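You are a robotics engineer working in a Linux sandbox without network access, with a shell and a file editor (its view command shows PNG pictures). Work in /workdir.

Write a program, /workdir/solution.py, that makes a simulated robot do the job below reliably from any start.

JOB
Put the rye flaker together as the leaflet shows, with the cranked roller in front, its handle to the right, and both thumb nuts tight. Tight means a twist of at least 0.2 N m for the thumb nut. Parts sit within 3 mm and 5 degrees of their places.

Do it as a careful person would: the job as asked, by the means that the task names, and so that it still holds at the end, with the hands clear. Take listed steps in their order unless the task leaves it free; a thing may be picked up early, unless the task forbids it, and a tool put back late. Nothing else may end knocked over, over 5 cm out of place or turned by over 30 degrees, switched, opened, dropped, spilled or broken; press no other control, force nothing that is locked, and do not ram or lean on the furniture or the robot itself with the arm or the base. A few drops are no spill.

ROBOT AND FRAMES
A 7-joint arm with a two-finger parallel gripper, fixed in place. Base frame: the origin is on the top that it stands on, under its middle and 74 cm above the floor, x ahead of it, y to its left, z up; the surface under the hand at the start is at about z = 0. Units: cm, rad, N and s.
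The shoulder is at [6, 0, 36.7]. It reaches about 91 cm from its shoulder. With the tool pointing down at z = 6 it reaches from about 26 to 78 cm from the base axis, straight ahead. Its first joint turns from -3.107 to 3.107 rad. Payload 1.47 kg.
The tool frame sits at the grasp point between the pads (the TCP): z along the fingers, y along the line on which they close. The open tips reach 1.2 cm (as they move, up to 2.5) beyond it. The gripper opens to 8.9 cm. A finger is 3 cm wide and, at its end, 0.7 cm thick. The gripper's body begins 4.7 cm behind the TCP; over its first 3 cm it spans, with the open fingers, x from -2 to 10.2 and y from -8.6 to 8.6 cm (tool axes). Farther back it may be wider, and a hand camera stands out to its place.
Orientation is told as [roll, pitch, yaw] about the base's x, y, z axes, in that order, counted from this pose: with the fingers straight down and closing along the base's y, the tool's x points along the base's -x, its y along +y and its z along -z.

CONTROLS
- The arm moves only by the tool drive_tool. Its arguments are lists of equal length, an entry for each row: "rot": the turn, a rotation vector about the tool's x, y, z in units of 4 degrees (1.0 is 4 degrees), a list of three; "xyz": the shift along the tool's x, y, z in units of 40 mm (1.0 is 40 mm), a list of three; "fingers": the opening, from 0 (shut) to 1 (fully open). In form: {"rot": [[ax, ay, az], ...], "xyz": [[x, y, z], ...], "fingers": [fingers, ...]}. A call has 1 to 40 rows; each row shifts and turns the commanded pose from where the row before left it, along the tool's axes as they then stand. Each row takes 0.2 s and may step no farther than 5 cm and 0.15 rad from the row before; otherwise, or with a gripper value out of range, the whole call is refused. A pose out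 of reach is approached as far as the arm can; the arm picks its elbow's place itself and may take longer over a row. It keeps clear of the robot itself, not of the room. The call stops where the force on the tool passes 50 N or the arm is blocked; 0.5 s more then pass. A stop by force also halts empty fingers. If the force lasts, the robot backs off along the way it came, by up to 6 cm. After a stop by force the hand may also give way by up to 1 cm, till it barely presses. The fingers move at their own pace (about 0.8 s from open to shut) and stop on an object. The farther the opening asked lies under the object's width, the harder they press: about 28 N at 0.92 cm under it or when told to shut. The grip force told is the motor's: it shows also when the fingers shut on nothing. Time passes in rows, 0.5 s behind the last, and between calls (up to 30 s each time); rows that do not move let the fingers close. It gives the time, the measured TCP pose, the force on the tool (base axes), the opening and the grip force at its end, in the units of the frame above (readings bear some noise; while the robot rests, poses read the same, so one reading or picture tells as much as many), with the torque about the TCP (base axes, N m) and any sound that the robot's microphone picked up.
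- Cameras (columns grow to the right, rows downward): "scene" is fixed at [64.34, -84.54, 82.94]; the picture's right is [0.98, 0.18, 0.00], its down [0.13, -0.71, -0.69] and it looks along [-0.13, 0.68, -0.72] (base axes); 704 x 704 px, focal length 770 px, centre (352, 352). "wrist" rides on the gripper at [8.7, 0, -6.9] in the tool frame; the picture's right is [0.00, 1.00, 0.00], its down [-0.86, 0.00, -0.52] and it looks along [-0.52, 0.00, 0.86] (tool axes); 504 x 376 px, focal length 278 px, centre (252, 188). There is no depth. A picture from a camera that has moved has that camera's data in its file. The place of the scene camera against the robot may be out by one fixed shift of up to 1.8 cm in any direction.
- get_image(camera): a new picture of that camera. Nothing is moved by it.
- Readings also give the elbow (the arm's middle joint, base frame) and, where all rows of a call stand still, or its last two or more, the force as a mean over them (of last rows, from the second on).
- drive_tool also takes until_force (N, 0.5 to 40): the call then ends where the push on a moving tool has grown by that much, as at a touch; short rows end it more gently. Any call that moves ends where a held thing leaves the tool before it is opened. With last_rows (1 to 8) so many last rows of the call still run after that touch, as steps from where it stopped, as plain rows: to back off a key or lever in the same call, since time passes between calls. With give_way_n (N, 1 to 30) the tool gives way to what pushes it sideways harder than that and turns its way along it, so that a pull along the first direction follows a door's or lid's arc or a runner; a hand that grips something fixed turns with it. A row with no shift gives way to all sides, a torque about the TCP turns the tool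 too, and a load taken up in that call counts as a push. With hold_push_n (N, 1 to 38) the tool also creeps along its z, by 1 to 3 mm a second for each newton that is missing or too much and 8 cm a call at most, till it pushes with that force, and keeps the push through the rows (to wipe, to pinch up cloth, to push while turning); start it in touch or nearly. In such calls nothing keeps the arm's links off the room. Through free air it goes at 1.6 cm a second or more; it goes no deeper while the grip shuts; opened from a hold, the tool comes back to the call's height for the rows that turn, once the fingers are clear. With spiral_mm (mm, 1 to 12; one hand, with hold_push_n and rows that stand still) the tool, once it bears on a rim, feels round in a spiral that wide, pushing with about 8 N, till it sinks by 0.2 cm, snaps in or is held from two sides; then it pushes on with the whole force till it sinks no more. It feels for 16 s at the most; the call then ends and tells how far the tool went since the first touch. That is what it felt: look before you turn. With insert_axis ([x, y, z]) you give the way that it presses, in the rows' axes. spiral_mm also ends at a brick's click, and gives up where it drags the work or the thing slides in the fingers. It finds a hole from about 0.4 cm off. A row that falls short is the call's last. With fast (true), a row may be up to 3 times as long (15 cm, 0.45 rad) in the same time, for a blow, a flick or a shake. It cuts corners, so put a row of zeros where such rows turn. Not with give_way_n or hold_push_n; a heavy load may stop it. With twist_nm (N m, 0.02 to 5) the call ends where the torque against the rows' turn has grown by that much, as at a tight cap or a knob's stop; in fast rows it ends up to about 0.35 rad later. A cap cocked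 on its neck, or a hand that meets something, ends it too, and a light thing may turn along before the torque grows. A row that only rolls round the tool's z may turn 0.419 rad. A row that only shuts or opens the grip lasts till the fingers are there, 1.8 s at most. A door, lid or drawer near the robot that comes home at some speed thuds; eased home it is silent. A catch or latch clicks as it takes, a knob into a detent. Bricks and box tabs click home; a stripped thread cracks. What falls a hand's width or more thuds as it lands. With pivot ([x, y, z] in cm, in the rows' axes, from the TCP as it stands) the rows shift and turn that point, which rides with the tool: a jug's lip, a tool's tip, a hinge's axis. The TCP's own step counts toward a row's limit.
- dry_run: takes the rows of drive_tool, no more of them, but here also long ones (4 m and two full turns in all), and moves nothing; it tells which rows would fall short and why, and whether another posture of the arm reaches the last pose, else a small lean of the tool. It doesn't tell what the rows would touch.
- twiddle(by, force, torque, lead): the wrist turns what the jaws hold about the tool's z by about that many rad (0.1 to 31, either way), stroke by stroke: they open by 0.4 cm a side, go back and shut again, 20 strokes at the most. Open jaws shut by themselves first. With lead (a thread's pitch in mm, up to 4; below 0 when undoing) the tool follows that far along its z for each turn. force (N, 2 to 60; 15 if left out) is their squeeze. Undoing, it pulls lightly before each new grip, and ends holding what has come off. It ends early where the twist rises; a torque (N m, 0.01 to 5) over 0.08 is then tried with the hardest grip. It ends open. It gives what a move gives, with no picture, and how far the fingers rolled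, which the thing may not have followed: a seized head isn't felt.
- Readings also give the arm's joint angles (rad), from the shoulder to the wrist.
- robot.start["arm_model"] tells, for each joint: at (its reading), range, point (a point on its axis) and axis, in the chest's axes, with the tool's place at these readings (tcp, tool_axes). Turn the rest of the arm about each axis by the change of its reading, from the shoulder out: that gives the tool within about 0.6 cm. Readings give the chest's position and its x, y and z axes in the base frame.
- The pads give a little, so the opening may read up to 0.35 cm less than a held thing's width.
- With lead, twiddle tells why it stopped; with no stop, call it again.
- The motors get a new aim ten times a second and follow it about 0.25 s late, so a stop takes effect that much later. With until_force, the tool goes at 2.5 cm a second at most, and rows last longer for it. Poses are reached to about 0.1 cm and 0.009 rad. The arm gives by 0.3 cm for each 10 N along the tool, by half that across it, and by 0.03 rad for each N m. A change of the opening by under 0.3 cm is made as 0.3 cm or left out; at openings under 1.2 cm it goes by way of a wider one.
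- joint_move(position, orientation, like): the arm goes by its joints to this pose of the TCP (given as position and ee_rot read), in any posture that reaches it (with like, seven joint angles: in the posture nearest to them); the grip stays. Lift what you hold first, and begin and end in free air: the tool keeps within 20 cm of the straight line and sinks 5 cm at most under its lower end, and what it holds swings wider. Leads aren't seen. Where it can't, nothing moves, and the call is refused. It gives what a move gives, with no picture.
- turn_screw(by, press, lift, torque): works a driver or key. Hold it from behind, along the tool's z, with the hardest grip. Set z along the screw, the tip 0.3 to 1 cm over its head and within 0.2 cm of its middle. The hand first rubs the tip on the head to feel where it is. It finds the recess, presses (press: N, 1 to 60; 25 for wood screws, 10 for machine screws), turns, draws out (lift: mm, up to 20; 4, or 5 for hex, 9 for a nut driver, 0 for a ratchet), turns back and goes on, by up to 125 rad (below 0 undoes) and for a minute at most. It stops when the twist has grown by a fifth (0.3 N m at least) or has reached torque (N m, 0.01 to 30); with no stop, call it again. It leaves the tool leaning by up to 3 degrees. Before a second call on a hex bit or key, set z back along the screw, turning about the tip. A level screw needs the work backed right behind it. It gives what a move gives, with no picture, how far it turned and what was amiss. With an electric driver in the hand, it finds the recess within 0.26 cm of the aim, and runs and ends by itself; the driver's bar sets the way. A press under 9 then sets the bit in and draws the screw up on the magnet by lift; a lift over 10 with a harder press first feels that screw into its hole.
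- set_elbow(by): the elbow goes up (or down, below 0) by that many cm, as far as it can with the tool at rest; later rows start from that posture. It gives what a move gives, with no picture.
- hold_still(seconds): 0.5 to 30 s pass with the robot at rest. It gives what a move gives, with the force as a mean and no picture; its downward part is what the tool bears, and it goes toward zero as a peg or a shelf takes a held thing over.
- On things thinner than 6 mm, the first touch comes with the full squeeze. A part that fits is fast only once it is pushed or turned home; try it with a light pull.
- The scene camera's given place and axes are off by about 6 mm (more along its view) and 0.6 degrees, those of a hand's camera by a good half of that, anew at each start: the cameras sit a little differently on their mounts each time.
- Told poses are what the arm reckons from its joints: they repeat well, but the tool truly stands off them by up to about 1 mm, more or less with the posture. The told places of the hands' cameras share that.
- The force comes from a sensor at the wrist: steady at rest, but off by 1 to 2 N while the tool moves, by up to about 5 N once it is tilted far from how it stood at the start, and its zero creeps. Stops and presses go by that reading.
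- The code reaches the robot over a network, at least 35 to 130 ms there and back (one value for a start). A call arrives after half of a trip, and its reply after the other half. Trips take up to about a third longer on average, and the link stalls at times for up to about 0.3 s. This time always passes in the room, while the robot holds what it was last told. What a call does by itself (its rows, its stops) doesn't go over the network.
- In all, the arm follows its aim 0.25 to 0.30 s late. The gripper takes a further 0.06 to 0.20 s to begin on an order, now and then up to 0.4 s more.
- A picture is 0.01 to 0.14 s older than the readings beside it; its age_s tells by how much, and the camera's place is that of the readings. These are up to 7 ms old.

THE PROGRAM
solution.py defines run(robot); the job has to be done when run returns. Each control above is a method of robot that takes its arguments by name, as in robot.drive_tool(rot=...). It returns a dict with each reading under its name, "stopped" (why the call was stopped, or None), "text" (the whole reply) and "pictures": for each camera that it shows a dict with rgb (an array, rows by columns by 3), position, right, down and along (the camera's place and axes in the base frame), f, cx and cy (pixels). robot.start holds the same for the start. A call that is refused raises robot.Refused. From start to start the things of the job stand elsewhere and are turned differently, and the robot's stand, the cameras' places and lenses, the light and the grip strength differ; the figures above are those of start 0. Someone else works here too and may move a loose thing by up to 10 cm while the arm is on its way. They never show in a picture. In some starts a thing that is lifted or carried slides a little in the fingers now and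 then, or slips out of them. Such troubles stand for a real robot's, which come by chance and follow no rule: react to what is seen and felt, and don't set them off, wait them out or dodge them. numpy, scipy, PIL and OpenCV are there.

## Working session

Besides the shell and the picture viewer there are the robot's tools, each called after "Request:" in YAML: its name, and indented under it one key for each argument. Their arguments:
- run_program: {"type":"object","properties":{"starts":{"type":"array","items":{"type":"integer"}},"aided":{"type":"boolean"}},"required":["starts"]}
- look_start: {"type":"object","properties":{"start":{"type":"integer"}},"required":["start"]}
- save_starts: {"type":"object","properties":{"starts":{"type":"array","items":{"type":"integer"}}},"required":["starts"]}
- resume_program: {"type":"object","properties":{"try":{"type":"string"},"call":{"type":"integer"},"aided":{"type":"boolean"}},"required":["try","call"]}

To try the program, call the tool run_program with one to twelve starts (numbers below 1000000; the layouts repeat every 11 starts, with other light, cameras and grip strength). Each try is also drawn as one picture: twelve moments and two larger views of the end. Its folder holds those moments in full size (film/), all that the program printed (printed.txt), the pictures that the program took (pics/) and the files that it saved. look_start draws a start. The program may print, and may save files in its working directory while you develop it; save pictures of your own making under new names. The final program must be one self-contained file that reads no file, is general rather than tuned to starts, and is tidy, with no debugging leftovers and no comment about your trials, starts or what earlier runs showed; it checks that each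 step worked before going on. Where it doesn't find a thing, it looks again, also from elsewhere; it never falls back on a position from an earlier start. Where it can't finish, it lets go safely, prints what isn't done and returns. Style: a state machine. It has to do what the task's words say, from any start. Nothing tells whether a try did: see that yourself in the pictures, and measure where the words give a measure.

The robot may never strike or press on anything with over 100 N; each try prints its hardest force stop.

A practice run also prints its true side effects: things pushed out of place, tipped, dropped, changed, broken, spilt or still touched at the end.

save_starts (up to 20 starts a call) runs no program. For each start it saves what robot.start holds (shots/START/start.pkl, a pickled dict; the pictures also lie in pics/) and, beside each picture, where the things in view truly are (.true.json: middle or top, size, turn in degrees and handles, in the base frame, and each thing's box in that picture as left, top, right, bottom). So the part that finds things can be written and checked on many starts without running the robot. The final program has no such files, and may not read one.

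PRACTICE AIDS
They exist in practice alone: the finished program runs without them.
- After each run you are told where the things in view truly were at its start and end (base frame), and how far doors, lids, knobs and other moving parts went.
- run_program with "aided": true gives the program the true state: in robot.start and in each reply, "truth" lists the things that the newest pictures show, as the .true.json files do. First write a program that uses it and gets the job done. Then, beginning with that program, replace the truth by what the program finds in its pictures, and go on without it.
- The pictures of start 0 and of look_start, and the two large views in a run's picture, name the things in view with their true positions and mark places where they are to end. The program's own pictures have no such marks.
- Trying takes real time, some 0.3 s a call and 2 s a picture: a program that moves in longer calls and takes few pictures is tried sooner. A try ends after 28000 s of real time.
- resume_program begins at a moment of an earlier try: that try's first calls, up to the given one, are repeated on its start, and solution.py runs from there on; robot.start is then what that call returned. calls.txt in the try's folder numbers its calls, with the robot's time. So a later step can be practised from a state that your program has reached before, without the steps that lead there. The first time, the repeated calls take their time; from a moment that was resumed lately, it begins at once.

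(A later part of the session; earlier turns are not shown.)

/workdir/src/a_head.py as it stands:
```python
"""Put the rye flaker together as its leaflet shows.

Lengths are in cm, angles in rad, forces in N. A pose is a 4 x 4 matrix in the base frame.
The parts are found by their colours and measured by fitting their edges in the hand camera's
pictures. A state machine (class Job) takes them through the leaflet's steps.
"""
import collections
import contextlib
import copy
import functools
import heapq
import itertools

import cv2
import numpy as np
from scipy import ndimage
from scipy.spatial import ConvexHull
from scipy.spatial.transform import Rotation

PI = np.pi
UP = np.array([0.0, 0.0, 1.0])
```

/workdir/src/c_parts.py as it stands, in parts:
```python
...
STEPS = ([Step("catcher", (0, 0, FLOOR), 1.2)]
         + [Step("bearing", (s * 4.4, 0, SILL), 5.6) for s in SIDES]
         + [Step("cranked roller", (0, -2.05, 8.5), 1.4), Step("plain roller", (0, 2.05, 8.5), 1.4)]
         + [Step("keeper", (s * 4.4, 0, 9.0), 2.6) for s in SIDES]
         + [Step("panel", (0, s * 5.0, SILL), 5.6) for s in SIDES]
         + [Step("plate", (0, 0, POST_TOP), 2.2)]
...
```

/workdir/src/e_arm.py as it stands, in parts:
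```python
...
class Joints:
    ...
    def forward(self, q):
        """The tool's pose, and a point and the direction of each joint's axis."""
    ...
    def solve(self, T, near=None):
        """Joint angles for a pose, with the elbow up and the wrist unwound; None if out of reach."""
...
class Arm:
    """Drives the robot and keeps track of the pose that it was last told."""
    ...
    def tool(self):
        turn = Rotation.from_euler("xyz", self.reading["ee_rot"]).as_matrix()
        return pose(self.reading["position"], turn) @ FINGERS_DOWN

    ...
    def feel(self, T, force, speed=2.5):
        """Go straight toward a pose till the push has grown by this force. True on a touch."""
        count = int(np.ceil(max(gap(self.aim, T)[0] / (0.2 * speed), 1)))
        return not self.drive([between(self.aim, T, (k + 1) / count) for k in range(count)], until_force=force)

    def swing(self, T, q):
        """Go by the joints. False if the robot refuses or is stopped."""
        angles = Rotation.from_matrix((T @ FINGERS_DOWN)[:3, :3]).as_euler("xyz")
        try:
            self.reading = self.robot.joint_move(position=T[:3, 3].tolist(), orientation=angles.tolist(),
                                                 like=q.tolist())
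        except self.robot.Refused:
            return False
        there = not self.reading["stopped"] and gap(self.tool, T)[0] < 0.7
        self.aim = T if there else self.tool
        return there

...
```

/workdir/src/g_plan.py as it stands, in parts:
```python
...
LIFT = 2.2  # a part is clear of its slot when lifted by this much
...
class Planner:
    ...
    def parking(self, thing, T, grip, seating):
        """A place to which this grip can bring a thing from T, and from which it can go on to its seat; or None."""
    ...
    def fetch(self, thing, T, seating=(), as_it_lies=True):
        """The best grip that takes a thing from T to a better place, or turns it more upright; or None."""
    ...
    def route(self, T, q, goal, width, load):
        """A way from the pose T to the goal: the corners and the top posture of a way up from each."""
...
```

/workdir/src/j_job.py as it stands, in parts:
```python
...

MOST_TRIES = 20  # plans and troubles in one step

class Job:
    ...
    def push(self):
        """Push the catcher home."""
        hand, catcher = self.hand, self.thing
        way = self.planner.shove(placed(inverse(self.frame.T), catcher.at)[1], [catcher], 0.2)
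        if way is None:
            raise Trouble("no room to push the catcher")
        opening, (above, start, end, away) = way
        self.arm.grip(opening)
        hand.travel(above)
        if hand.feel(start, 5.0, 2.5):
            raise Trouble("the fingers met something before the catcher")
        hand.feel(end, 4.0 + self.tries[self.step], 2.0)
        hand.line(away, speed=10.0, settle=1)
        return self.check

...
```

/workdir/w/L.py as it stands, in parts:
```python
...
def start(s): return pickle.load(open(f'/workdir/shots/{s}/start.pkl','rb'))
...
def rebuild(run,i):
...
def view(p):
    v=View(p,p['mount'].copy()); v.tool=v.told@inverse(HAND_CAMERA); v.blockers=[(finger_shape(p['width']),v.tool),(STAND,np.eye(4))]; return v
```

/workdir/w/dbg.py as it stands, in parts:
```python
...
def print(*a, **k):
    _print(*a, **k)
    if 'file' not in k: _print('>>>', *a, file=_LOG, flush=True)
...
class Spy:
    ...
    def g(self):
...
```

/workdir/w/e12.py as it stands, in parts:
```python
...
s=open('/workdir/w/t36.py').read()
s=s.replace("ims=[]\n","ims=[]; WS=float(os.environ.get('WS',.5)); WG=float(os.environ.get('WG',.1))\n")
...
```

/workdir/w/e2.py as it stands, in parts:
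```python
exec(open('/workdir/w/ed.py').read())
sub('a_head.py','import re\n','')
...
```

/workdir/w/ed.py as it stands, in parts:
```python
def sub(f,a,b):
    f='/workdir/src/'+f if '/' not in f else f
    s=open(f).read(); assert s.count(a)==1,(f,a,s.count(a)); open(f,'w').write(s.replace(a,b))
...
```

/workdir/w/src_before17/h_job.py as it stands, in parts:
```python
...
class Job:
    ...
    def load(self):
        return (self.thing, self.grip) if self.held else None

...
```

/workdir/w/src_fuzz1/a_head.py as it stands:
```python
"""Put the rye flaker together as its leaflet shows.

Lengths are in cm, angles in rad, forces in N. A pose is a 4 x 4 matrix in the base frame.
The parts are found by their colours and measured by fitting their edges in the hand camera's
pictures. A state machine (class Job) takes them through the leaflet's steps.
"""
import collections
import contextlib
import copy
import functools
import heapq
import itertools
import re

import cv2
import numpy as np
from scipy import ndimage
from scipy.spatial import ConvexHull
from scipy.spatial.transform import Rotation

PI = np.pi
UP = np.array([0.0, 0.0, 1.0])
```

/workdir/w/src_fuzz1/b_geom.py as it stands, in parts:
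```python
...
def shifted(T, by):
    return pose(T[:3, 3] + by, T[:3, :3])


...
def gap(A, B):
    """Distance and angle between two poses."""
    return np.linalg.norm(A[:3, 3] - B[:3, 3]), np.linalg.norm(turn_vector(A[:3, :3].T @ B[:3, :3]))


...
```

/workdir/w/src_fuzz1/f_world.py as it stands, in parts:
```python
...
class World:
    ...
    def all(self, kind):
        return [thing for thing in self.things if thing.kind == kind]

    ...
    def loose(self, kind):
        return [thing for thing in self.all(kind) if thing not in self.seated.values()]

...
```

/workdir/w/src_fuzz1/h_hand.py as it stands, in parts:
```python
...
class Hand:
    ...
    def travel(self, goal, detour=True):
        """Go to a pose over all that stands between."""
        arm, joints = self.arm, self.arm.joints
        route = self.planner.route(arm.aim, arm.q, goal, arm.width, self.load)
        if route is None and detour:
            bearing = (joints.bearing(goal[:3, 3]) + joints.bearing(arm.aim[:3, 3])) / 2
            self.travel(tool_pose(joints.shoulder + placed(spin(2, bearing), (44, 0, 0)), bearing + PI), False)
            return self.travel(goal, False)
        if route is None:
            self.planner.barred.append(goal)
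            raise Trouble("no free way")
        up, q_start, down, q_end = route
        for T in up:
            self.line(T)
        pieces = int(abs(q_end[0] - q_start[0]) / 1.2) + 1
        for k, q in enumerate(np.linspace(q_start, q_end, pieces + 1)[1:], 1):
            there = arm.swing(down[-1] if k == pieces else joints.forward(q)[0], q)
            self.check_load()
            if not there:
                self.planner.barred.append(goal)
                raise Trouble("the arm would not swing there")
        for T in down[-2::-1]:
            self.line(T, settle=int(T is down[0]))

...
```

```bash
cd /workdir && cat w/L.py; sed -n 880,935p runs/027_start36/log.txt | cut -c1-200; grep -n "REFUSED" runs/*/log.txt | cut -c1-150 | head -30; head -c 1500 runs/027_start39/calls.txt; grep -n "^264\|^263\|^267" runs/027_start39/calls.txt
```

```text
import os; os.environ['OPENBLAS_NUM_THREADS']='1'
import sys,glob,pickle,json,time; sys.path.insert(0,'/workdir/w')
from vw import load, mont
for f in sorted(glob.glob(os.environ.get('SRC','/workdir/src')+'/[a-z]_*.py')): exec(compile(open(f).read(),f,'exec'))
np.set_printoptions(precision=2,suppress=True,linewidth=170)
exec('def draw'+open('/workdir/w/dims.py').read().split('def draw')[1].split('def fitdims')[0])
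def start(s): return pickle.load(open(f'/workdir/shots/{s}/start.pkl','rb'))
KIND={'flaker frame':'frame','enamel catcher':'catcher','bronze bearing':'bearing','black keeper':'keeper','green panel':'panel','cranked roller':'cranked roller','plain roller':'plain roller','top plate':'plate','copper hopper':'hopper','thumb nut':'nut','panel holder':'holder','roller rest':'rest','leaflet':'leaflet'}
def true_pose(t):
    k=KIND.get(t['name']); 
    if k is None: return None,None
    c=np.array(t['centre'],float); T=upright(c[0],c[1],np.radians(t['yaw']),t['foot_top_z'][0])
    if k=='frame': T=T@pose((0,2.25,0))
    if k=='catcher': T=T@pose((0,1,0))
    if k=='leaflet': T=T@pose((0,-9.65,0))
    if 'roller' in k: T[:3,3]=t['handles'][0]
    return k,T
def truths(shots):
    d={}
    for p in shots:
        for t in p['truth'] or []: d[(t['name'],tuple(np.round(np.array(t['centre'])/2)))]=t
    return [true_pose(t) for t in d.values() if t['name'] in KIND]
def topview(items,F,ext=28,k=10,label=''):
    im=np.full((2*ext*k,2*ext*k,3),255,np.uint8); B=inverse(F)
    for g in range(-25,26,5):
        c=int((ext+g)*k); cv2.line(im,(c,0),(c,2*ext*k),(225,225,225)); cv2.line(im,(0,c),(2*ext*k,c),(225,225,225))
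    for shape,T in items:
        for so in shape.solids:
            P=placed(B@T,so.corners)[:,:2]*(1,-1)
            cv2.polylines(im,[cv2.convexHull(((P+ext)*k).astype(np.int32))],True,(150,60,0),1)
    r=placed(B,(6,0,0))[:2]*(1,-1); cv2.line(im,(ext*k,ext*k),tuple(((r+ext)*k).astype(int)),(0,0,255))
    cv2.putText(im,label,(5,20),0,.7,(0,0,0),2); return im
def rebuild(run,i):
    sh=load(run+'/'); p=sh[i]; st=pickle.load(open('/workdir/runs/%s/start.pkl'%run,'rb')); J=Joints(st); W=World(J); P=Planner(W)
    W.add_table(View(st['pictures']['scene']))
    for o in sh:
        if o['state'] in ('survey','gather','find'): W.add_table(View(o))
    W.things=[Thing(k,T) for k,T in p['things']]
    if W.one('leaflet'): W.square_walls()
    F=W.one('frame')
    for t in W.things:
        for c in W.things:
            if c.kind in CARRIED and t.kind in CARRIED[c.kind][0] and np.linalg.norm((t.at-c.at)[:2])<5: t.carrier=c
        if F and t is not F and any(s.kind==t.kind and np.linalg.norm(placed(F.T,s.seat)-t.at)<.5 for s in STEPS): t.carrier=F
    for s in STEPS:
        for t in W.things:
            if F and s.kind==t.kind and np.linalg.norm(placed(F.T,s.seat)-t.at)<.5: W.seated[s]=t
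    return sh,J,W,P
def view(p):
    v=View(p,p['mount'].copy()); v.tool=v.told@inverse(HAND_CAMERA); v.blockers=[(finger_shape(p['width']),v.tool),(STAND,np.eye(4))]; return v
    grip tilt 45 w 2.6 cost 2.36 park True at [17.7  33.25  1.26]
== reach nut nut
445 drive 1  t 801.4 [18.11 34.18  9.6 ] F [ 0.3 -0.5 -1.1] w 4.62 0.1 q   
446 drive 2  t 802.5 [18.1  34.06 13.6 ] F [ 0.3 -0.5 -1.2] w 4.62 0.0 q   
447 joint 0  t 806.7 [20.64 40.18 13.95] F [ 0.7 -0.9 -0.9] w 4.62 0.0 q [ 0.8  0.8  0.5  1.5 -0.2  1.6 -2.9]  
448 drive 4  t 808.1 [20.71 40.22  7.97] F [ 1.1 -0.3 -0.7] w 4.62 0.1 q   
449 picture 98
    among nut 0.70 [18.15 33.12  1.25] up -0.00
    measure nut True [ 0.45 -0.13 -0.  ] 2.5 
== take nut nut
450 drive 1  t 809.9 [20.37 39.21  6.89] F [ 1.  -0.4 -1. ] w 4.62 0.1 q   
451 drive 4 {'until_force': 5.0} t 811.3 [20.02 38.14  5.8 ] F [ 0.8 -0.6 -1.2] w 4.62 0.0 q   
452 picture 99
    fit nut score 0.70 d [ 0.04 -0.03  0.01] r [ 0.88  0.76 -0.  ]
453 drive 8 {'until_force': 5.0} t 813.6 [19.09 35.63  2.99] F [ 1.  -0.4 -1.2] w 4.62 0.0 q   
454 drive 1  t 814.8 [19.08 35.63  2.98] F [ 0.9 -0.5 -1.1] w 2.58 27.7 q   
455 drive 2  t 815.9 [19.08 35.63  2.98] F [ 1.1 -0.6 -1.3] w 2.58 27.4 q   
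456 picture 100
    fit nut score 0.79 d [-0.03 -0.01  0.01] r [0.01 0.05 0.  ]
457 drive 3  t 817.2 [19.06 35.52  5.27] F [ 1.1 -0.4 -1.6] w 2.58 28.4 q   
== park nut nut
458 drive 4  t 819.6 [19.01 35.6  13.25] F [ 1.3 -0.9 -2. ] w 2.58 28.2 q   
459 joint_move REFUSED it found no way there; nothing moved
>>> trouble: the arm would not swing there
== recover nut nut
== back_out nut nut
460 drive 5 {'until_force': 20.0} t 821.2 [19.04 35.64 15.44] F [ 0.3 -0.5 -1.9] w 2.58 27.5 q   
== park nut nut
461 drive 7  t 824.6 [19.06 35.65 29.43] F [ 0.8 -0.5 -1.8] w 2.58 28.4 q   
462 joint 0  t 826.8 [15.6  43.32 12.63] F [ 0.3 -0.6 -1.6] w 2.55 28.0 q [ 1.4  0.3 -0.   2.3 -0.2  0.6 -2.9]  
463 joint 0  t 829.1 [10.8  43.28 20.66] F [-0.3 -0.8 -1.7] w 2.55 27.6 q [ 2.3  0.1 -0.8  2.9 -0.1 -0.6 -3. ]  
464 drive 5  t 830.7 [10.79 37.26 14.67] F [ 0.  -1.  -1.1] w 2.55 27.8 q   
465 drive 5  t 832.6 [10.81 37.23  7.56] F [-0.2 -0.7 -1.5] w 2.55 27.5 q   
466 drive 3  t 833.8 [10.82 37.24  7.58] F [ 0.  -0.7 -1.6] w 2.55 28.0 q   
467 picture 101
    fit None score 0.61 d [-0.02  0.01  0.01] r [-0.03 -0.87  0.01]
    fit None score 0.25 d [ 1.09  0.   -0.47] r [-0.    2.18  0.01]
    fit None score 0.61 d [-0.02  0.01  0.  ] r [-0.03 -0.97  0.01]
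    fit None score 0.25 d [ 1.06  0.   -0.47] r [0.   2.64 0.01]
    hold  
468 drive 4  t 835.5 [10.84 37.41  4.91] F [-0.3 -0.9 -1.2] w 2.55 27.7 q   
469 drive 8 {'until_force': 4.0} t 837.6 [10.82 37.41  2.88] F [-0.2 -0.6 -0.8] w 2.55 27.5 q  stopped in row 8: the force on the tool changed by as much as was asked; the commanded pos 
470 drive 3  t 838.8 [10.82 37.41  2.87] F [-0.6 -0.6  1.6] w 2.55 28.1 q   
471 drive 3 {'until_force': 4.0} t 839.8 [10.81 37.36  2.88] F [-0.9 -1.6  0.7] w 2.55 28.1 q  stopped in row 2: the force on the tool changed by as much as was asked; the commanded pos 
472 drive 1  t 841.0 [10.82 37.37  2.87] F [-0.3 -0.6 -0.9] w 3.47 0.1 q   
473 drive 1  t 841.8 [10.81 37.37  2.87] F [-0.3 -0.8 -1. ] w 3.47 0.0 q   
474 drive 7  t 843.8 [10.83 37.33  9.81] F [ 0.1 -0.8 -1. ] w 3.47 0.0 q   
== plan nut nut
    grip tilt 0 w 2.6 cost 0.00 park False at [11.01 38.99  0.  ]
== reach nut nut
475 drive 1  t 845.9 [10.84 37.33  9.88] F [-0.1 -0.6 -0.8] w 4.59 0.1 q   
476 drive 4  t 848.0 [10.8  37.27 17.85] F [-0.2 -0.7 -1.4] w 4.59 0.0 q   
477 joint 0  t 853.9 [11.   39.   13.89] F [ 0.3 -0.6 -0.8] w 4.59 0.0 q [ 1.5  0.1 -0.1  2.5  0.   0.5  1.6]  
478 drive 3  t 855.1 [11.   38.98  9.84] F [ 0.  -0.8 -1. ] w 4.59 0.1 q   
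479 picture 102
    measure nut True [-0.09  0.08 -0.  ] 0.2 
runs/018_start2/log.txt:492:300 joint_move REFUSED it found no way there; nothing moved
runs/018_start2/log.txt:548:355 joint_move REFUSED it found no way there; nothing moved
runs/018_start3/log.txt:490:293 joint_move REFUSED it found no way there; nothing moved
runs/018_start3/log.txt:495:298 joint_move REFUSED it found no way there; nothing moved
runs/018_start3/log.txt:496:299 joint_move REFUSED it found no way there; nothing moved
runs/018_start4/log.txt:556:339 joint_move REFUSED it found no way there; nothing moved
runs/018_start4/log.txt:612:394 joint_move REFUSED it found no way there; nothing moved
runs/023_start1027/log.txt:264:206 joint_move REFUSED it found no way there; nothing moved
runs/023_start1027/log.txt:604:434 joint_move REFUSED it found no way there; nothing moved
runs/023_start1027/log.txt:780:583 joint_move REFUSED it found no way there; nothing moved
runs/023_start13/log.txt:216:158 joint_move REFUSED it found no way there; nothing moved
runs/023_start13/log.txt:250:191 joint_move REFUSED it found no way there; nothing moved
runs/023_start13/log.txt:662:466 joint_move REFUSED it found no way there; nothing moved
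runs/023_start23/log.txt:606:400 joint_move REFUSED it found no way there; nothing moved
runs/023_start23/log.txt:607:401 joint_move REFUSED it found no way there; nothing moved
runs/023_start23/log.txt:629:422 joint_move REFUSED it found no way there; nothing moved
runs/027_start36/log.txt:902:459 joint_move REFUSED it found no way there; nothing moved
runs/027_start39/log.txt:440:264 joint_move REFUSED it found no way there; nothing moved
runs/027_start39/log.txt:447:267 joint_move REFUSED it found no way there; nothing moved
runs/027_start39/log.txt:453:269 joint_move REFUSED it found no way there; nothing moved
runs/027_start39/log.txt:459:271 joint_move REFUSED it found no way there; nothing moved
runs/027_start39/log.txt:464:272 joint_move REFUSED it found no way there; nothing moved
1 1.7 s drive_tool
2 2.5 s drive_tool
3 5.6 s joint_move
4 6.6 s set_elbow
5 7.4 s drive_tool
6 9.3 s joint_move
7 9.4 s get_image
8 11.0 s drive_tool
9 13.4 s joint_move
10 13.5 s get_image
11 14.4 s drive_tool
12 15.9 s joint_move
13 16.1 s get_image
14 17.7 s drive_tool
15 19.4 s joint_move
16 19.5 s get_image
17 20.4 s drive_tool
18 22.5 s joint_move
19 22.6 s get_image
20 24.3 s drive_tool
21 26.3 s joint_move
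22 26.4 s get_image
23 28.1 s drive_tool
24 29.6 s joint_move
25 29.6 s get_image
26 30.6 s drive_tool
27 32.6 s joint_move
28 32.7 s get_image
29 34.4 s drive_tool
30 35.8 s joint_move
31 35.9 s get_image
32 36.8 s drive_tool
33 39.2 s joint_move
34 39.3 s get_image
35 40.2 s drive_tool
36 43.1 s joint_move
37 45.2 s joint_move
38 45.3 s get_image
39 50.4 s drive_tool
40 55.7 s joint_move
41 55.8 s get_image
42 56.6 s drive_tool
43 59.3 s joint_move
44 59.4 s get_image
45 60.3 s drive_tool
46 62.9 s joint_move
47 63.0 s get_image
48 63.8 s drive_tool
49 66.5 s joint_move
50 66.6 s get_image
51 81.3 s drive_tool
52 85.9 s joint_move
53 86.0 s get_image
54 86.8 s drive_tool
55 89.9 s joint_move
56 90.0 s get_image
57 121.3 s drive_tool
58 123.3 s joint_move
59 124.3 s drive_tool
60 124.4 s get_image
61 126.5 s drive_tool
62 127.8 s drive_tool
63 127.9 s get_image
64 130.3 s drive_tool
65 131.6 s drive_tool
66 132.6 s drive_tool
67 132.7 s get_image
68 134.1 s drive_tool
69 140.2 s drive_tool
70 142.3 s joint_move
71 143.6 s drive_tool
72 144.8 s drive_tool
73 144.9 263:263 445.3 s drive_tool
264:264 447.0 s drive_tool
267:267 452.7 s drive_tool
```

```bash
cd /workdir && cat > w/t44.py <<'E'
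exec(open('/workdir/w/L.py').read())
def stats(J,a,b):
    P=np.array([J.forward(q)[0][:3,3] for q in np.linspace(a,b,25)])
    d=P[-1]-P[0]; s=np.clip((P-P[0])@d/max(d@d,1e-9),0,1)
    return 'sink %.1f dev %.1f'%(min(P[0,2],P[-1,2])-P[:,2].min(), np.linalg.norm(P-P[0]-s[:,None]*d,axis=1).max())
for run,i,step,kind,q0 in (('027_start39',59,STEPS[2],'bearing',[0.2,0.7,-0.1,2.4,0.9,-0.8,0.]),('027_start36',100,STEPS[10],'nut',[0.8,0.8,0.5,1.5,-0.2,1.6,-2.9])):
    sh,J,W,P=rebuild(run,i); W.unknown=8.5; v=view(sh[i]); 
    t=min(W.loose(kind),key=lambda t:np.linalg.norm(t.at-v.tool[:3,3]))
    seating=P.seating(t,step); g=P.fetch(t,t.T,seating); print(run,'grip',g.width,g.cost,gap(g.tool(t.T),v.tool))
    now=shifted(g.tool(t.T),LIFT*UP); q=J.solve(now,q0); print('q',q,'own',J.solve(now))
    for k in range(4):
        T,c=P.parking(t,t.T,g,seating); goal=g.tool(shifted(T,5*UP))
        up,qs,down,qe=P.route(now,q,goal,g.width,(t,g)); print(T[:3,3],up[-1][:3,3],qs,down[-1][:3,3],qe,stats(J,qs,qe))
        P.barred.append(goal)
print(J.low,J.high)
E
python3 w/t44.py
```

```text
027_start39 grip 7.9 4.722713633431308 (np.float64(0.03168020752504828), np.float64(0.001553836749633971))
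q [ 0.04  1.   -0.09  2.15  0.79 -0.86  0.08] own [ 0.16  1.02 -0.22  2.18  0.75 -0.8   0.21]
[ 61.01 -20.     0.  ] [ 57.13 -19.88  20.52] [ 0.07  0.51 -0.08  2.3   1.12 -0.69 -0.37] [ 60.95 -21.52  16.97] [-0.71  0.87  0.19  1.29  0.43  1.37  0.88] sink 4.1 dev 10.6
[ 61.01 -20.     0.  ] [ 57.13 -19.88  18.52] [ 0.09  0.56 -0.11  2.31  1.04 -0.7  -0.27] [ 62.08 -18.92  20.97] [-0.03  0.9  -0.16  1.12 -0.39  1.55 -0.85] sink 6.1 dev 18.2
[ 61.01 -20.     0.  ] [ 57.13 -19.88  14.52] [ 0.1   0.68 -0.14  2.3   0.92 -0.74 -0.1 ] [ 60.98 -18.48  20.97] [ 0.08  0.48 -0.24  1.86 -0.76  0.86 -1.19] sink 2.0 dev 15.0
[ 61.01 -20.     0.  ] [ 57.13 -19.88  16.52] [ 0.1   0.62 -0.13  2.3   0.98 -0.71 -0.18] [ 59.5  -19.89  14.97] [-0.92  0.55  0.46  2.33 -0.26 -0.29  2.9 ] sink 1.7 dev 2.0
027_start36 grip 2.6 2.356315168563617 (np.float64(0.04594503223267986), np.float64(0.0022902371355577986))
q [ 0.84  0.89  0.43  1.74 -0.3   1.39 -2.91] own [ 0.84  0.89  0.43  1.74 -0.3   1.39 -2.91]
[18.01 33.99  0.  ] [19.06 35.56 13.2 ] [ 0.78  0.72  0.51  1.78 -0.26  1.53 -2.92] [18.78 32.42 15.6 ] [ 0.93 -0.05 -0.02  2.8   1.6   0.69  0.57] sink 0.0 dev 9.1
[18.01 33.99  0.  ] [19.06 35.56 13.2 ] [ 0.78  0.72  0.51  1.78 -0.26  1.53 -2.92] [16.42 33.27 13.6 ] [ 1.57  0.04 -0.01  2.77 -1.66  0.7  -0.47] sink 1.1 dev 6.2
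[18.01 33.99  0.  ] [19.06 35.56 13.2 ] [ 0.78  0.72  0.51  1.78 -0.26  1.53 -2.92] [16.38 34.63 15.6 ] [ 1.75  0.25 -0.1   2.38 -0.78  1.07 -0.54] sink 0.8 dev 1.6
[18.01 33.99  0.  ] [19.06 35.56 13.2 ] [ 0.78  0.72  0.51  1.78 -0.26  1.53 -2.92] [17.33 35.6  13.6 ] [ 1.55  0.55 -0.08  1.96 -0.31  1.36 -0.32] sink 1.1 dev 1.5
[-2.97 -0.6  -2.97  0.75 -2.97 -1.58 -2.97] [2.97 1.98 2.97 3.08 2.97 3.03 2.97]
```

```bash
cd /workdir && cat > w/exp_swing.py <<'E'
import pickle
np.set_printoptions(precision=2, suppress=True, linewidth=200)
class R:
    def __init__(s, r, st): s.r = r; s.start = st; s.Refused = r.Refused
    def __getattr__(s, n): return getattr(s.r, n)
def run(robot):
    st = dict(robot.start); st['arm_model'] = MODEL; st['chest position'] = CHEST
    arm = Arm(R(robot, st)); J = arm.joints; arm.opening = 6.7
    q0 = arm.q; print('start', q0, 'own', J.solve(arm.tool, q0))
    def go(a, b, depth=0):
        T = J.forward(b)[0]
        ok = arm.swing(T, b)
        print('  ' * depth, 'to', b, T[:3, 3], ok, arm.q if ok else '')
        if ok: return True
        if depth >= 3: return False
        m = (a + b) / 2
        return go(a, m, depth + 1) and go(m, b, depth + 1)
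    for qe in ([-0.71, 0.87, 0.19, 1.29, 0.43, 1.37, 0.88], [-0.03, 0.9, -0.16, 1.12, -0.39, 1.55, -0.85], [0.08, 0.48, -0.24, 1.86, -0.76, 0.86, -1.19], [-0.92, 0.55, 0.46, 2.33, -0.26, -0.29, 2.9]):
        qe = np.array(qe); print('CASE')
        go(arm.q, qe); print('BACK'); go(arm.q, q0)
E
python3 - <<'E'
import pickle,numpy as np,glob
st=pickle.load(open('/workdir/runs/027_start39/start.pkl','rb'))
m={k:np.array(v).tolist() for k,v in st['arm_model'].items() if k in('at','range','point','axis','tcp','tool_axes')}
src=''.join(open('/workdir/src/'+f).read() for f in('a_head.py','b_geom.py','c_parts.py','e_arm.py'))
open('/workdir/solution.py','w').write(src+'\nMODEL=%r\nCHEST=%r\n'%(m,list(map(float,st['chest position'])))+open('/workdir/w/exp_swing.py').read())
print(st['arm_model'].keys(), st['arm_model']['range'])
E
```

```text
dict_keys(['at', 'range', 'point', 'axis', 'slides', 'tcp', 'tool_axes']) [[-3.05433, 3.05433], [-2.02458, 2.05949], [-3.05433, 3.05433], [-0.05236, 3.15905], [-3.05433, 3.05433], [-1.65806, 3.10669], [-3.05433, 3.05433]]
```

Request:
resume_program:
  try: "027_start39"
  call: 263

```text
start 39: the program ran to its end; ended at 482 s after 24 calls; force stops 0; side effects: gk flaker bearing1 is still touched; picture: runs/028_start39/film.png
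truly, at the start (base frame, cm): flaker frame middle [38.0, -32.8, 6.9], turned -175.0 degrees; enamel catcher middle [70.1, -37.6, 1.7], turned 58.0 degrees; bronze bearing middle [33.1, -16.2, 1.5], turned -1.0 degrees; black keeper middle [32.0, -7.0, 1.3], turned 139.0 degrees; green panel middle [52.5, -32.6, 3.3], turned 180.0 degrees; bronze bearing middle [72.4, -25.7, 1.5], turned -123.0 degrees; black keeper middle [33.2, -47.5, 1.3], turned 114.0 degrees; green panel middle [52.5, -38.1, 3.3], turned 180.0 degrees; cranked roller middle [10.2, -35.6, 5.4], turned -170.0 degrees; plain roller middle [14.5, -42.7, 7.8], turned -170.0 degrees; top plate middle [14.1, -19.4, 1.1], turned 33.0 degrees; copper hopper middle [-3.8, -35.6, 3.6], turned -178.0 degrees; thumb nut middle [28.1, -19.0, 0.8], turned 79.0 degrees; thumb nut middle [24.8, -31.6, 0.8], turned -77.0 degrees; roller rest middle [13.8, -38.9, 4.0], turned -170.0 degrees; leaflet middle [38.7, -61.1, 13.3], turned -180.0 degrees
truly, at the end (base frame, cm): flaker frame middle [38.0, -32.8, 6.9], turned -175.0 degrees; enamel catcher middle [38.1, -34.0, 3.1], turned -175.0 degrees; bronze bearing middle [42.6, -34.7, 7.5], turned -175.0 degrees; black keeper middle [32.0, -7.0, 1.3], turned 139.0 degrees; green panel middle [52.5, -32.6, 3.3], turned 180.0 degrees; bronze bearing middle [57.6, -20.3, 20.9], turned -145.0 degrees; black keeper middle [33.2, -47.5, 1.3], turned 114.0 degrees; green panel middle [52.5, -38.1, 3.3], turned 180.0 degrees; cranked roller middle [10.2, -35.6, 5.4], turned -170.0 degrees; plain roller middle [14.5, -42.7, 7.8], turned -170.0 degrees; copper hopper middle [-3.8, -35.6, 3.6], turned -178.0 degrees; panel holder middle [52.5, -35.3, 1.1], turned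 180.0 degrees
 [ 68.59 -15.37  13.27] False 
     to [ 0.06  0.57 -0.2   2.05  0.99 -0.09 -0.07] [ 65.18 -17.16  16.09] True [ 0.06  0.57 -0.2   2.06  0.94 -0.1  -0.02]
     to [-0.2   0.67 -0.07  1.8   0.8   0.4   0.25] [ 68.59 -15.37  13.27] True [-0.2   0.67 -0.07  1.8   0.8   0.4   0.25]
   to [-0.71  0.87  0.19  1.29  0.43  1.37  0.88] [ 60.85 -21.54  17.09] True [-0.7   0.87  0.17  1.28  0.44  1.38  0.87]
BACK
 to [ 0.32  0.47 -0.33  2.3   1.18 -0.58 -0.38] [ 57.23 -19.77  22.47] False 
   to [-0.19  0.67 -0.08  1.79  0.81  0.4   0.25] [ 68.64 -15.49  13.34] True [-0.2   0.67 -0.07  1.8   0.8   0.39  0.26]
   to [ 0.32  0.47 -0.33  2.3   1.18 -0.58 -0.38] [ 57.23 -19.77  22.47] False 
     to [ 0.06  0.57 -0.21  2.05  0.99 -0.09 -0.07] [ 65.2  -17.23  16.15] True [ 0.06  0.57 -0.21  2.06  0.95 -0.08 -0.02]
     to [ 0.32  0.47 -0.33  2.3   1.18 -0.58 -0.38] [ 57.23 -19.77  22.47] True [ 0.32  0.47 -0.34  2.31  1.18 -0.57 -0.38]
CASE
 to [-0.03  0.9  -0.16  1.12 -0.39  1.55 -0.85] [ 62.04 -18.83  20.63] True [-0.03  0.9  -0.16  1.13 -0.39  1.54 -0.85]
BACK
 to [ 0.32  0.47 -0.33  2.3   1.18 -0.58 -0.38] [ 57.23 -19.77  22.47] True [ 0.34  0.47 -0.36  2.31  1.18 -0.56 -0.37]
CASE
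 to [ 0.08  0.48 -0.24  1.86 -0.76  0.86 -1.19] [ 61.16 -18.73  21.47] True [ 0.07  0.48 -0.23  1.85 -0.76  0.87 -1.19]
BACK
 to [ 0.32  0.47 -0.33  2.3   1.18 -0.58 -0.38] [ 57.23 -19.77  22.47] True [ 0.32  0.47 -0.34  2.3   1.18 -0.57 -0.38]
CASE
 to [-0.92  0.55  0.46  2.33 -0.26 -0.29  2.9 ] [ 59.3  -20.17  14.85] False 
   to [-0.3   0.51  0.06  2.32  0.46 -0.43  1.26] [ 60.05 -20.88  15.77] False 
     to [ 0.01  0.49 -0.14  2.31  0.82 -0.5   0.44] [ 59.19 -20.88  18.72] True [ 0.01  0.5  -0.13  2.3   0.84 -0.51  0.42]
     to [-0.3   0.51  0.06  2.32  0.46 -0.43  1.26] [ 60.05 -20.88  15.77] True [-0.31  0.51  0.07  2.31  0.48 -0.43  1.24]
   to [-0.92  0.55  0.46  2.33 -0.26 -0.29  2.9 ] [ 59.3  -20.17  14.85] True [-0.94  0.56  0.5   2.33 -0.17 -0.29  2.82]
BACK
 to [ 0.32  0.47 -0.33  2.3   1.18 -0.58 -0.38] [ 57.23 -19.77  22.47] False 
   to [-0.31  0.52  0.08  2.32  0.5  -0.43  1.22] [ 59.64 -20.8   15.38] True [-0.33  0.52  0.1   2.32  0.51 -0.44  1.21]
   to [ 0.32  0.47 -0.33  2.3   1.18 -0.58 -0.38] [ 57.23 -19.77  22.47] False 
     to [ 0.    0.49 -0.12  2.31  0.84 -0.5   0.42] [ 58.9  -20.79  18.45] True [ 0.02  0.49 -0.14  2.31  0.83 -0.49  0.43]
     to [ 0.32  0.47 -0.33  2.3   1.18 -0.58 -0.38] [ 57.23 -19.77  22.47] True [ 0.32  0.47 -0.34  2.3   1.18 -0.57 -0.38]
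```

```bash
cd /workdir && cp -r src w/src_before29 && cat w/ed.py && python3 - <<'E'
exec(open('/workdir/w/ed.py').read())
sub('e_arm','''    def swing(self, T, q):
        """Go by the joints. False if the robot refuses or is stopped."""''','''    def swing(self, T, q, halvings=3):
        """Go by the joints, in shorter pieces if the robot refuses. False if it does not get there."""''')
sub('e_arm','''        except self.robot.Refused:
            return False
        there''','''        except self.robot.Refused:
            half = (self.q + q) / 2
            pieces = ((self.joints.forward(half)[0], half), (T, q))
            return halvings > 0 and all(self.swing(*piece, halvings - 1) for piece in pieces)
        there''')
sub('h_hand','''int(abs(q_end[0] - q_start[0]) / 1.2) + 1''','''int(np.abs((q_end - q_start) * (1, 1, 1, 1, 0.7, 1, 0.2)).max() / 1.2) + 1''')
sub('j_job','MOST_TRIES = 20','MOST_TRIES = 40')
sub('j_job','''        hand.feel(end, 4.0 + self.tries[self.step], 2.0)''','''        self.tries["push"] += 1
        hand.feel(end, min(3.0 + 2 * self.tries["push"], 20.0), 2.0)''')
E
cat w/t38.py w/kinds.py w/pickonly.py w/drop.py w/dropall.py; cat w/t37.py
```

```text
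def sub(f,a,b):
    f='/workdir/src/'+f if '/' not in f else f
    s=open(f).read(); assert s.count(a)==1,(f,a,s.count(a)); open(f,'w').write(s.replace(a,b))
def cut(f,a,b,new):
    f='/workdir/src/'+f if '/' not in f else f
    s=open(f).read(); i=s.index(a); j=s.index(b,i) if b else len(s); open(f,'w').write(s[:i]+new+s[j:])
exec(open('/workdir/w/crops.py').read())
class H: pass
for n in map(int,sys.argv[1:]):
    run,kind,at,a,b=CASES[n]
    sh,J,W,P=rebuild(run,a); ii=range(a,a+5 if b-a>=5 else b)
    f='/workdir/w/case%d.pkl'%n
    if not os.path.exists(f):
        h=H(); h.world=W; E=Eyes(h); E.views=[view(sh[i]) for i in ii]
        pickle.dump(E.make_out(kind,np.array(at)).T,open(f,'wb'))
    t=Thing(kind,pickle.load(open(f,'rb'))); W.things.append(t); W.unknown=8.5
    step=next(s for s in STEPS if s.kind==kind); seating=P.seating(t,step)
    print('==',n,kind,t.at,'axes',t.T[2,:3],'radius %.0f'%J.radius(t.at),'seating',len(seating))
    for lie in better_lies(kind,t.T):
        G=grips(kind,t.T,lie); print(' lie',lie[2],len(G)); why=collections.Counter()
        for g in G:
            tool=g.tool(t.T); tools=[backed(tool,APPROACH),tool,shifted(tool,LIFT*UP)]
            if P.followed(tools,(t,)) is None: r='ik' if any(J.solve(U) is None for U in tools) else 'arm'
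            elif apart(finger_shape(g.width+.6),tool,t.shape,t.T,1.)<SNUG: r='self'
            else:
                r='ok' if np.isfinite(P.pick_cost(t,t.T,g)) else None
                if r=='ok' and not P.parking(t,t.T,g,seating): r='nopark'
                if r is None:
                    r=str(sorted({o.kind+'/'+nm for o in W.things if o is not t for U in dense(tools,2.5) for nm,s in (('f',finger_shape(g.opening)),('b',BODY)) if apart(s,U,o.shape,o.T,1)<SNUG+.5*(nm=='b')}))
            why[g.width,r]+=1
        for k,v in sorted(why.items()): print('   ',k,v)
KINDS=['cranked roller','plain roller','panel','keeper','nut','hopper','plate']; NDROPS=3; ALONG=True


# dev harness: take each part, let it fall, find it, take it again; nothing is seated
import random
_todo = [k for k in KINDS]
_state = {'left': NDROPS}
def choose(self):
    if not _todo: return None
    self.step = next(s for s in STEPS if s.kind == _todo[0])
    return self.plan if self.world.loose(self.step.kind) else self.give_up
def _next(self, ok):
    log('!! RESULT', _todo[0], 'ok' if ok else 'FAIL', 'left', _state['left']); _todo.pop(0); _state['left'] = NDROPS
_give_up = Job.give_up
def give_up(self):
    try: _give_up(self)
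    except Exception as e: log('!! give_up raised', repr(e))
    self.hand.load = None
    if self.step is None: return None
    _next(self, False); return self.choose
def carry(self):
    hand, arm, P = self.hand, self.arm, self.planner
    if _state['left'] == 0:
        self.park(); _next(self, True); return self.choose
    _state['left'] -= 1; self.tries[self.step] = 0
    self.path = P.way_in(self.thing, P.ways_in(self.thing, self.step), self.grip)[1]
    r = self.path and P.route(arm.aim, arm.q, self.grip.tool(self.frame.T @ self.path[0]), arm.width, hand.load)
    if r:
        for T in r[0]: hand.line(T)
        if _state['left'] == NDROPS - 2 and ALONG:
            q = r[1] + random.uniform(0.2, 0.9) * (r[3] - r[1]); arm.swing(arm.joints.forward(q)[0], q)
    keep = arm.opening
    log('!! drop', self.thing.kind, arm.aim[:3, 3])
    arm.grip(arm.width + 0.5); arm.rest(2); arm.grip(keep); arm.rest(2); hand.check_load()
    log('!! did not fall'); return self.carry
_find = Job.find
def find(self):
    n = len(_shots); r = _find(self)
    if self.step:
        seen = {}
        for p in _shots[n:]:
            for t in p['truth'] or []:
                if KIND.get(t['name']) == self.step.kind: seen[tuple(t['centre'])] = (t['size'], t['yaw'], t['tilt'], t['foot_top_z'])
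        log('!! truth', n, len(_shots), seen, 'known', [(t.middle, round(t.T[2, 2], 2)) for t in self.world.all(self.step.kind)])
    return r
def _w(f):
    def g(self):
        self.state = f.__name__; return f(self)
    return g
Job.choose, Job.give_up, Job.carry, Job.find = choose, _w(give_up), _w(carry), find
World.missing = lambda self, m=World.missing: [k for k in m(self) if k in _todo or k not in KINDS]


# fault injection: open the fingers once for each chosen part, just after it has been lifted
_dropped = set()
_travel = Hand.travel
def travel(self, goal, detour=True):
    if self.load and self.load[0].kind in DROP and self.load[0].kind not in _dropped:
        arm = self.arm; _dropped.add(self.load[0].kind); keep = arm.opening
        up = self.planner.route(arm.aim, arm.q, goal, arm.width, self.load)
        for T in (up[0] if up else []): self.line(T)
        log('!! drop', self.load[0].kind, arm.aim[:3, 3])
        arm.grip(arm.width + 0.5); arm.rest(2); arm.grip(keep); arm.rest(2); self.check_load()
    return _travel(self, goal, detour)
Hand.travel = travel
DROP = set(PINCHES)
exec(open('/workdir/w/crops.py').read())
# make_out on recorded drops
class H: pass
ims=[]
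sel=[int(a) for a in sys.argv[2:]] or range(len(CASES))
for n in sel:
    run,kind,at,a,b=CASES[n]
    sh,J,W,P=rebuild(run,a); t0=time.time(); ii=range(a,a+5 if b-a>=5 else b)
    vs=[view(sh[i]) for i in ii]
    h=H(); h.world=W; h.look_at=lambda *a,**k:[]; E=Eyes(h); E.views=vs
    lost=np.r_[at[:2],0]+(3,4,0); rec=[]
    _s=Eyes.search; _n=Hunt.near
    def s_(self,*a): r=_s(self,*a); rec.append('flat %.2f ev %d'%(r[1],evidence(SHAPES[kind],r[0],vs,W.shapes()))); return r
    def n_(self,*a): r=_n(self,*a); rec.append('free %.2f ev %d'%(r[1],evidence(SHAPES[kind],r[0],vs,W.shapes()))); return r
    Eyes.search=s_; Hunt.near=n_
    ok=E.spot_fallen(kind,W.cells(lost,25.)); Eyes.search=_s; Hunt.near=_n
    t=W.things[-1] if ok else None
    print(n,kind,rec,*(('err',t.middle-at,'up %.2f'%t.T[2,2],t.propped) if ok else ('NONE',)),'%.0fs'%(time.time()-t0),flush=True)
    oth=W.shapes([t]); c0=t.middle if ok else np.array(at,float)
    v=max(vs,key=lambda v:v.sees(c0+SHAPES[kind].filling-SHAPES[kind].middle,oth).mean()+0.01*v.camera[2,2]); c=v.project(c0); r=v.f*max(4,SHAPES[kind].radius*1.4)/np.linalg.norm(v.eye-at)
    M=np.array([[125/r,0,125-c[0]*125/r],[0,125/r,125-c[1]*125/r]]); im=cv2.warpAffine(np.ascontiguousarray(v.rgb[:,:,::-1]),M,(250,250),flags=cv2.INTER_CUBIC)
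    if ok:
      for p in v.project(placed(t.T,visible_edges(t.shape,t.T,v,oth)[0]))@M[:,:2].T+M[:,2]: cv2.circle(im,(int(p[0]*8),int(p[1]*8)),6,(255,0,255),-1,cv2.LINE_AA,3)
    cv2.putText(im,'%d'%n,(3,14),0,.5,(0,255,255)); ims.append(im)
    if ok:
        step=next(s for s in STEPS if s.kind==kind); t0=time.time()
        for o in W.loose(kind):
            if o is not t: o.kind='x'
        TURNS['x']=2; W.unknown=8.5
        m=P.move_for(step); print('    move',m and (m[0].kind,m[1].width,round(m[1].cost,1),m[2]),'%.0fs'%(time.time()-t0),flush=True)
while len(ims)%5: ims.append(ims[0]*0)
cv2.imwrite(sys.argv[1],np.vstack([np.hstack(ims[i:i+5]) for i in range(0,len(ims),5)]))Traceback (most recent call last):
  File "<stdin>", line 2, in <module>
  File "<string>", line 3, in sub
FileNotFoundError: [Errno 2] No such file or directory: '/workdir/src/e_arm'
```

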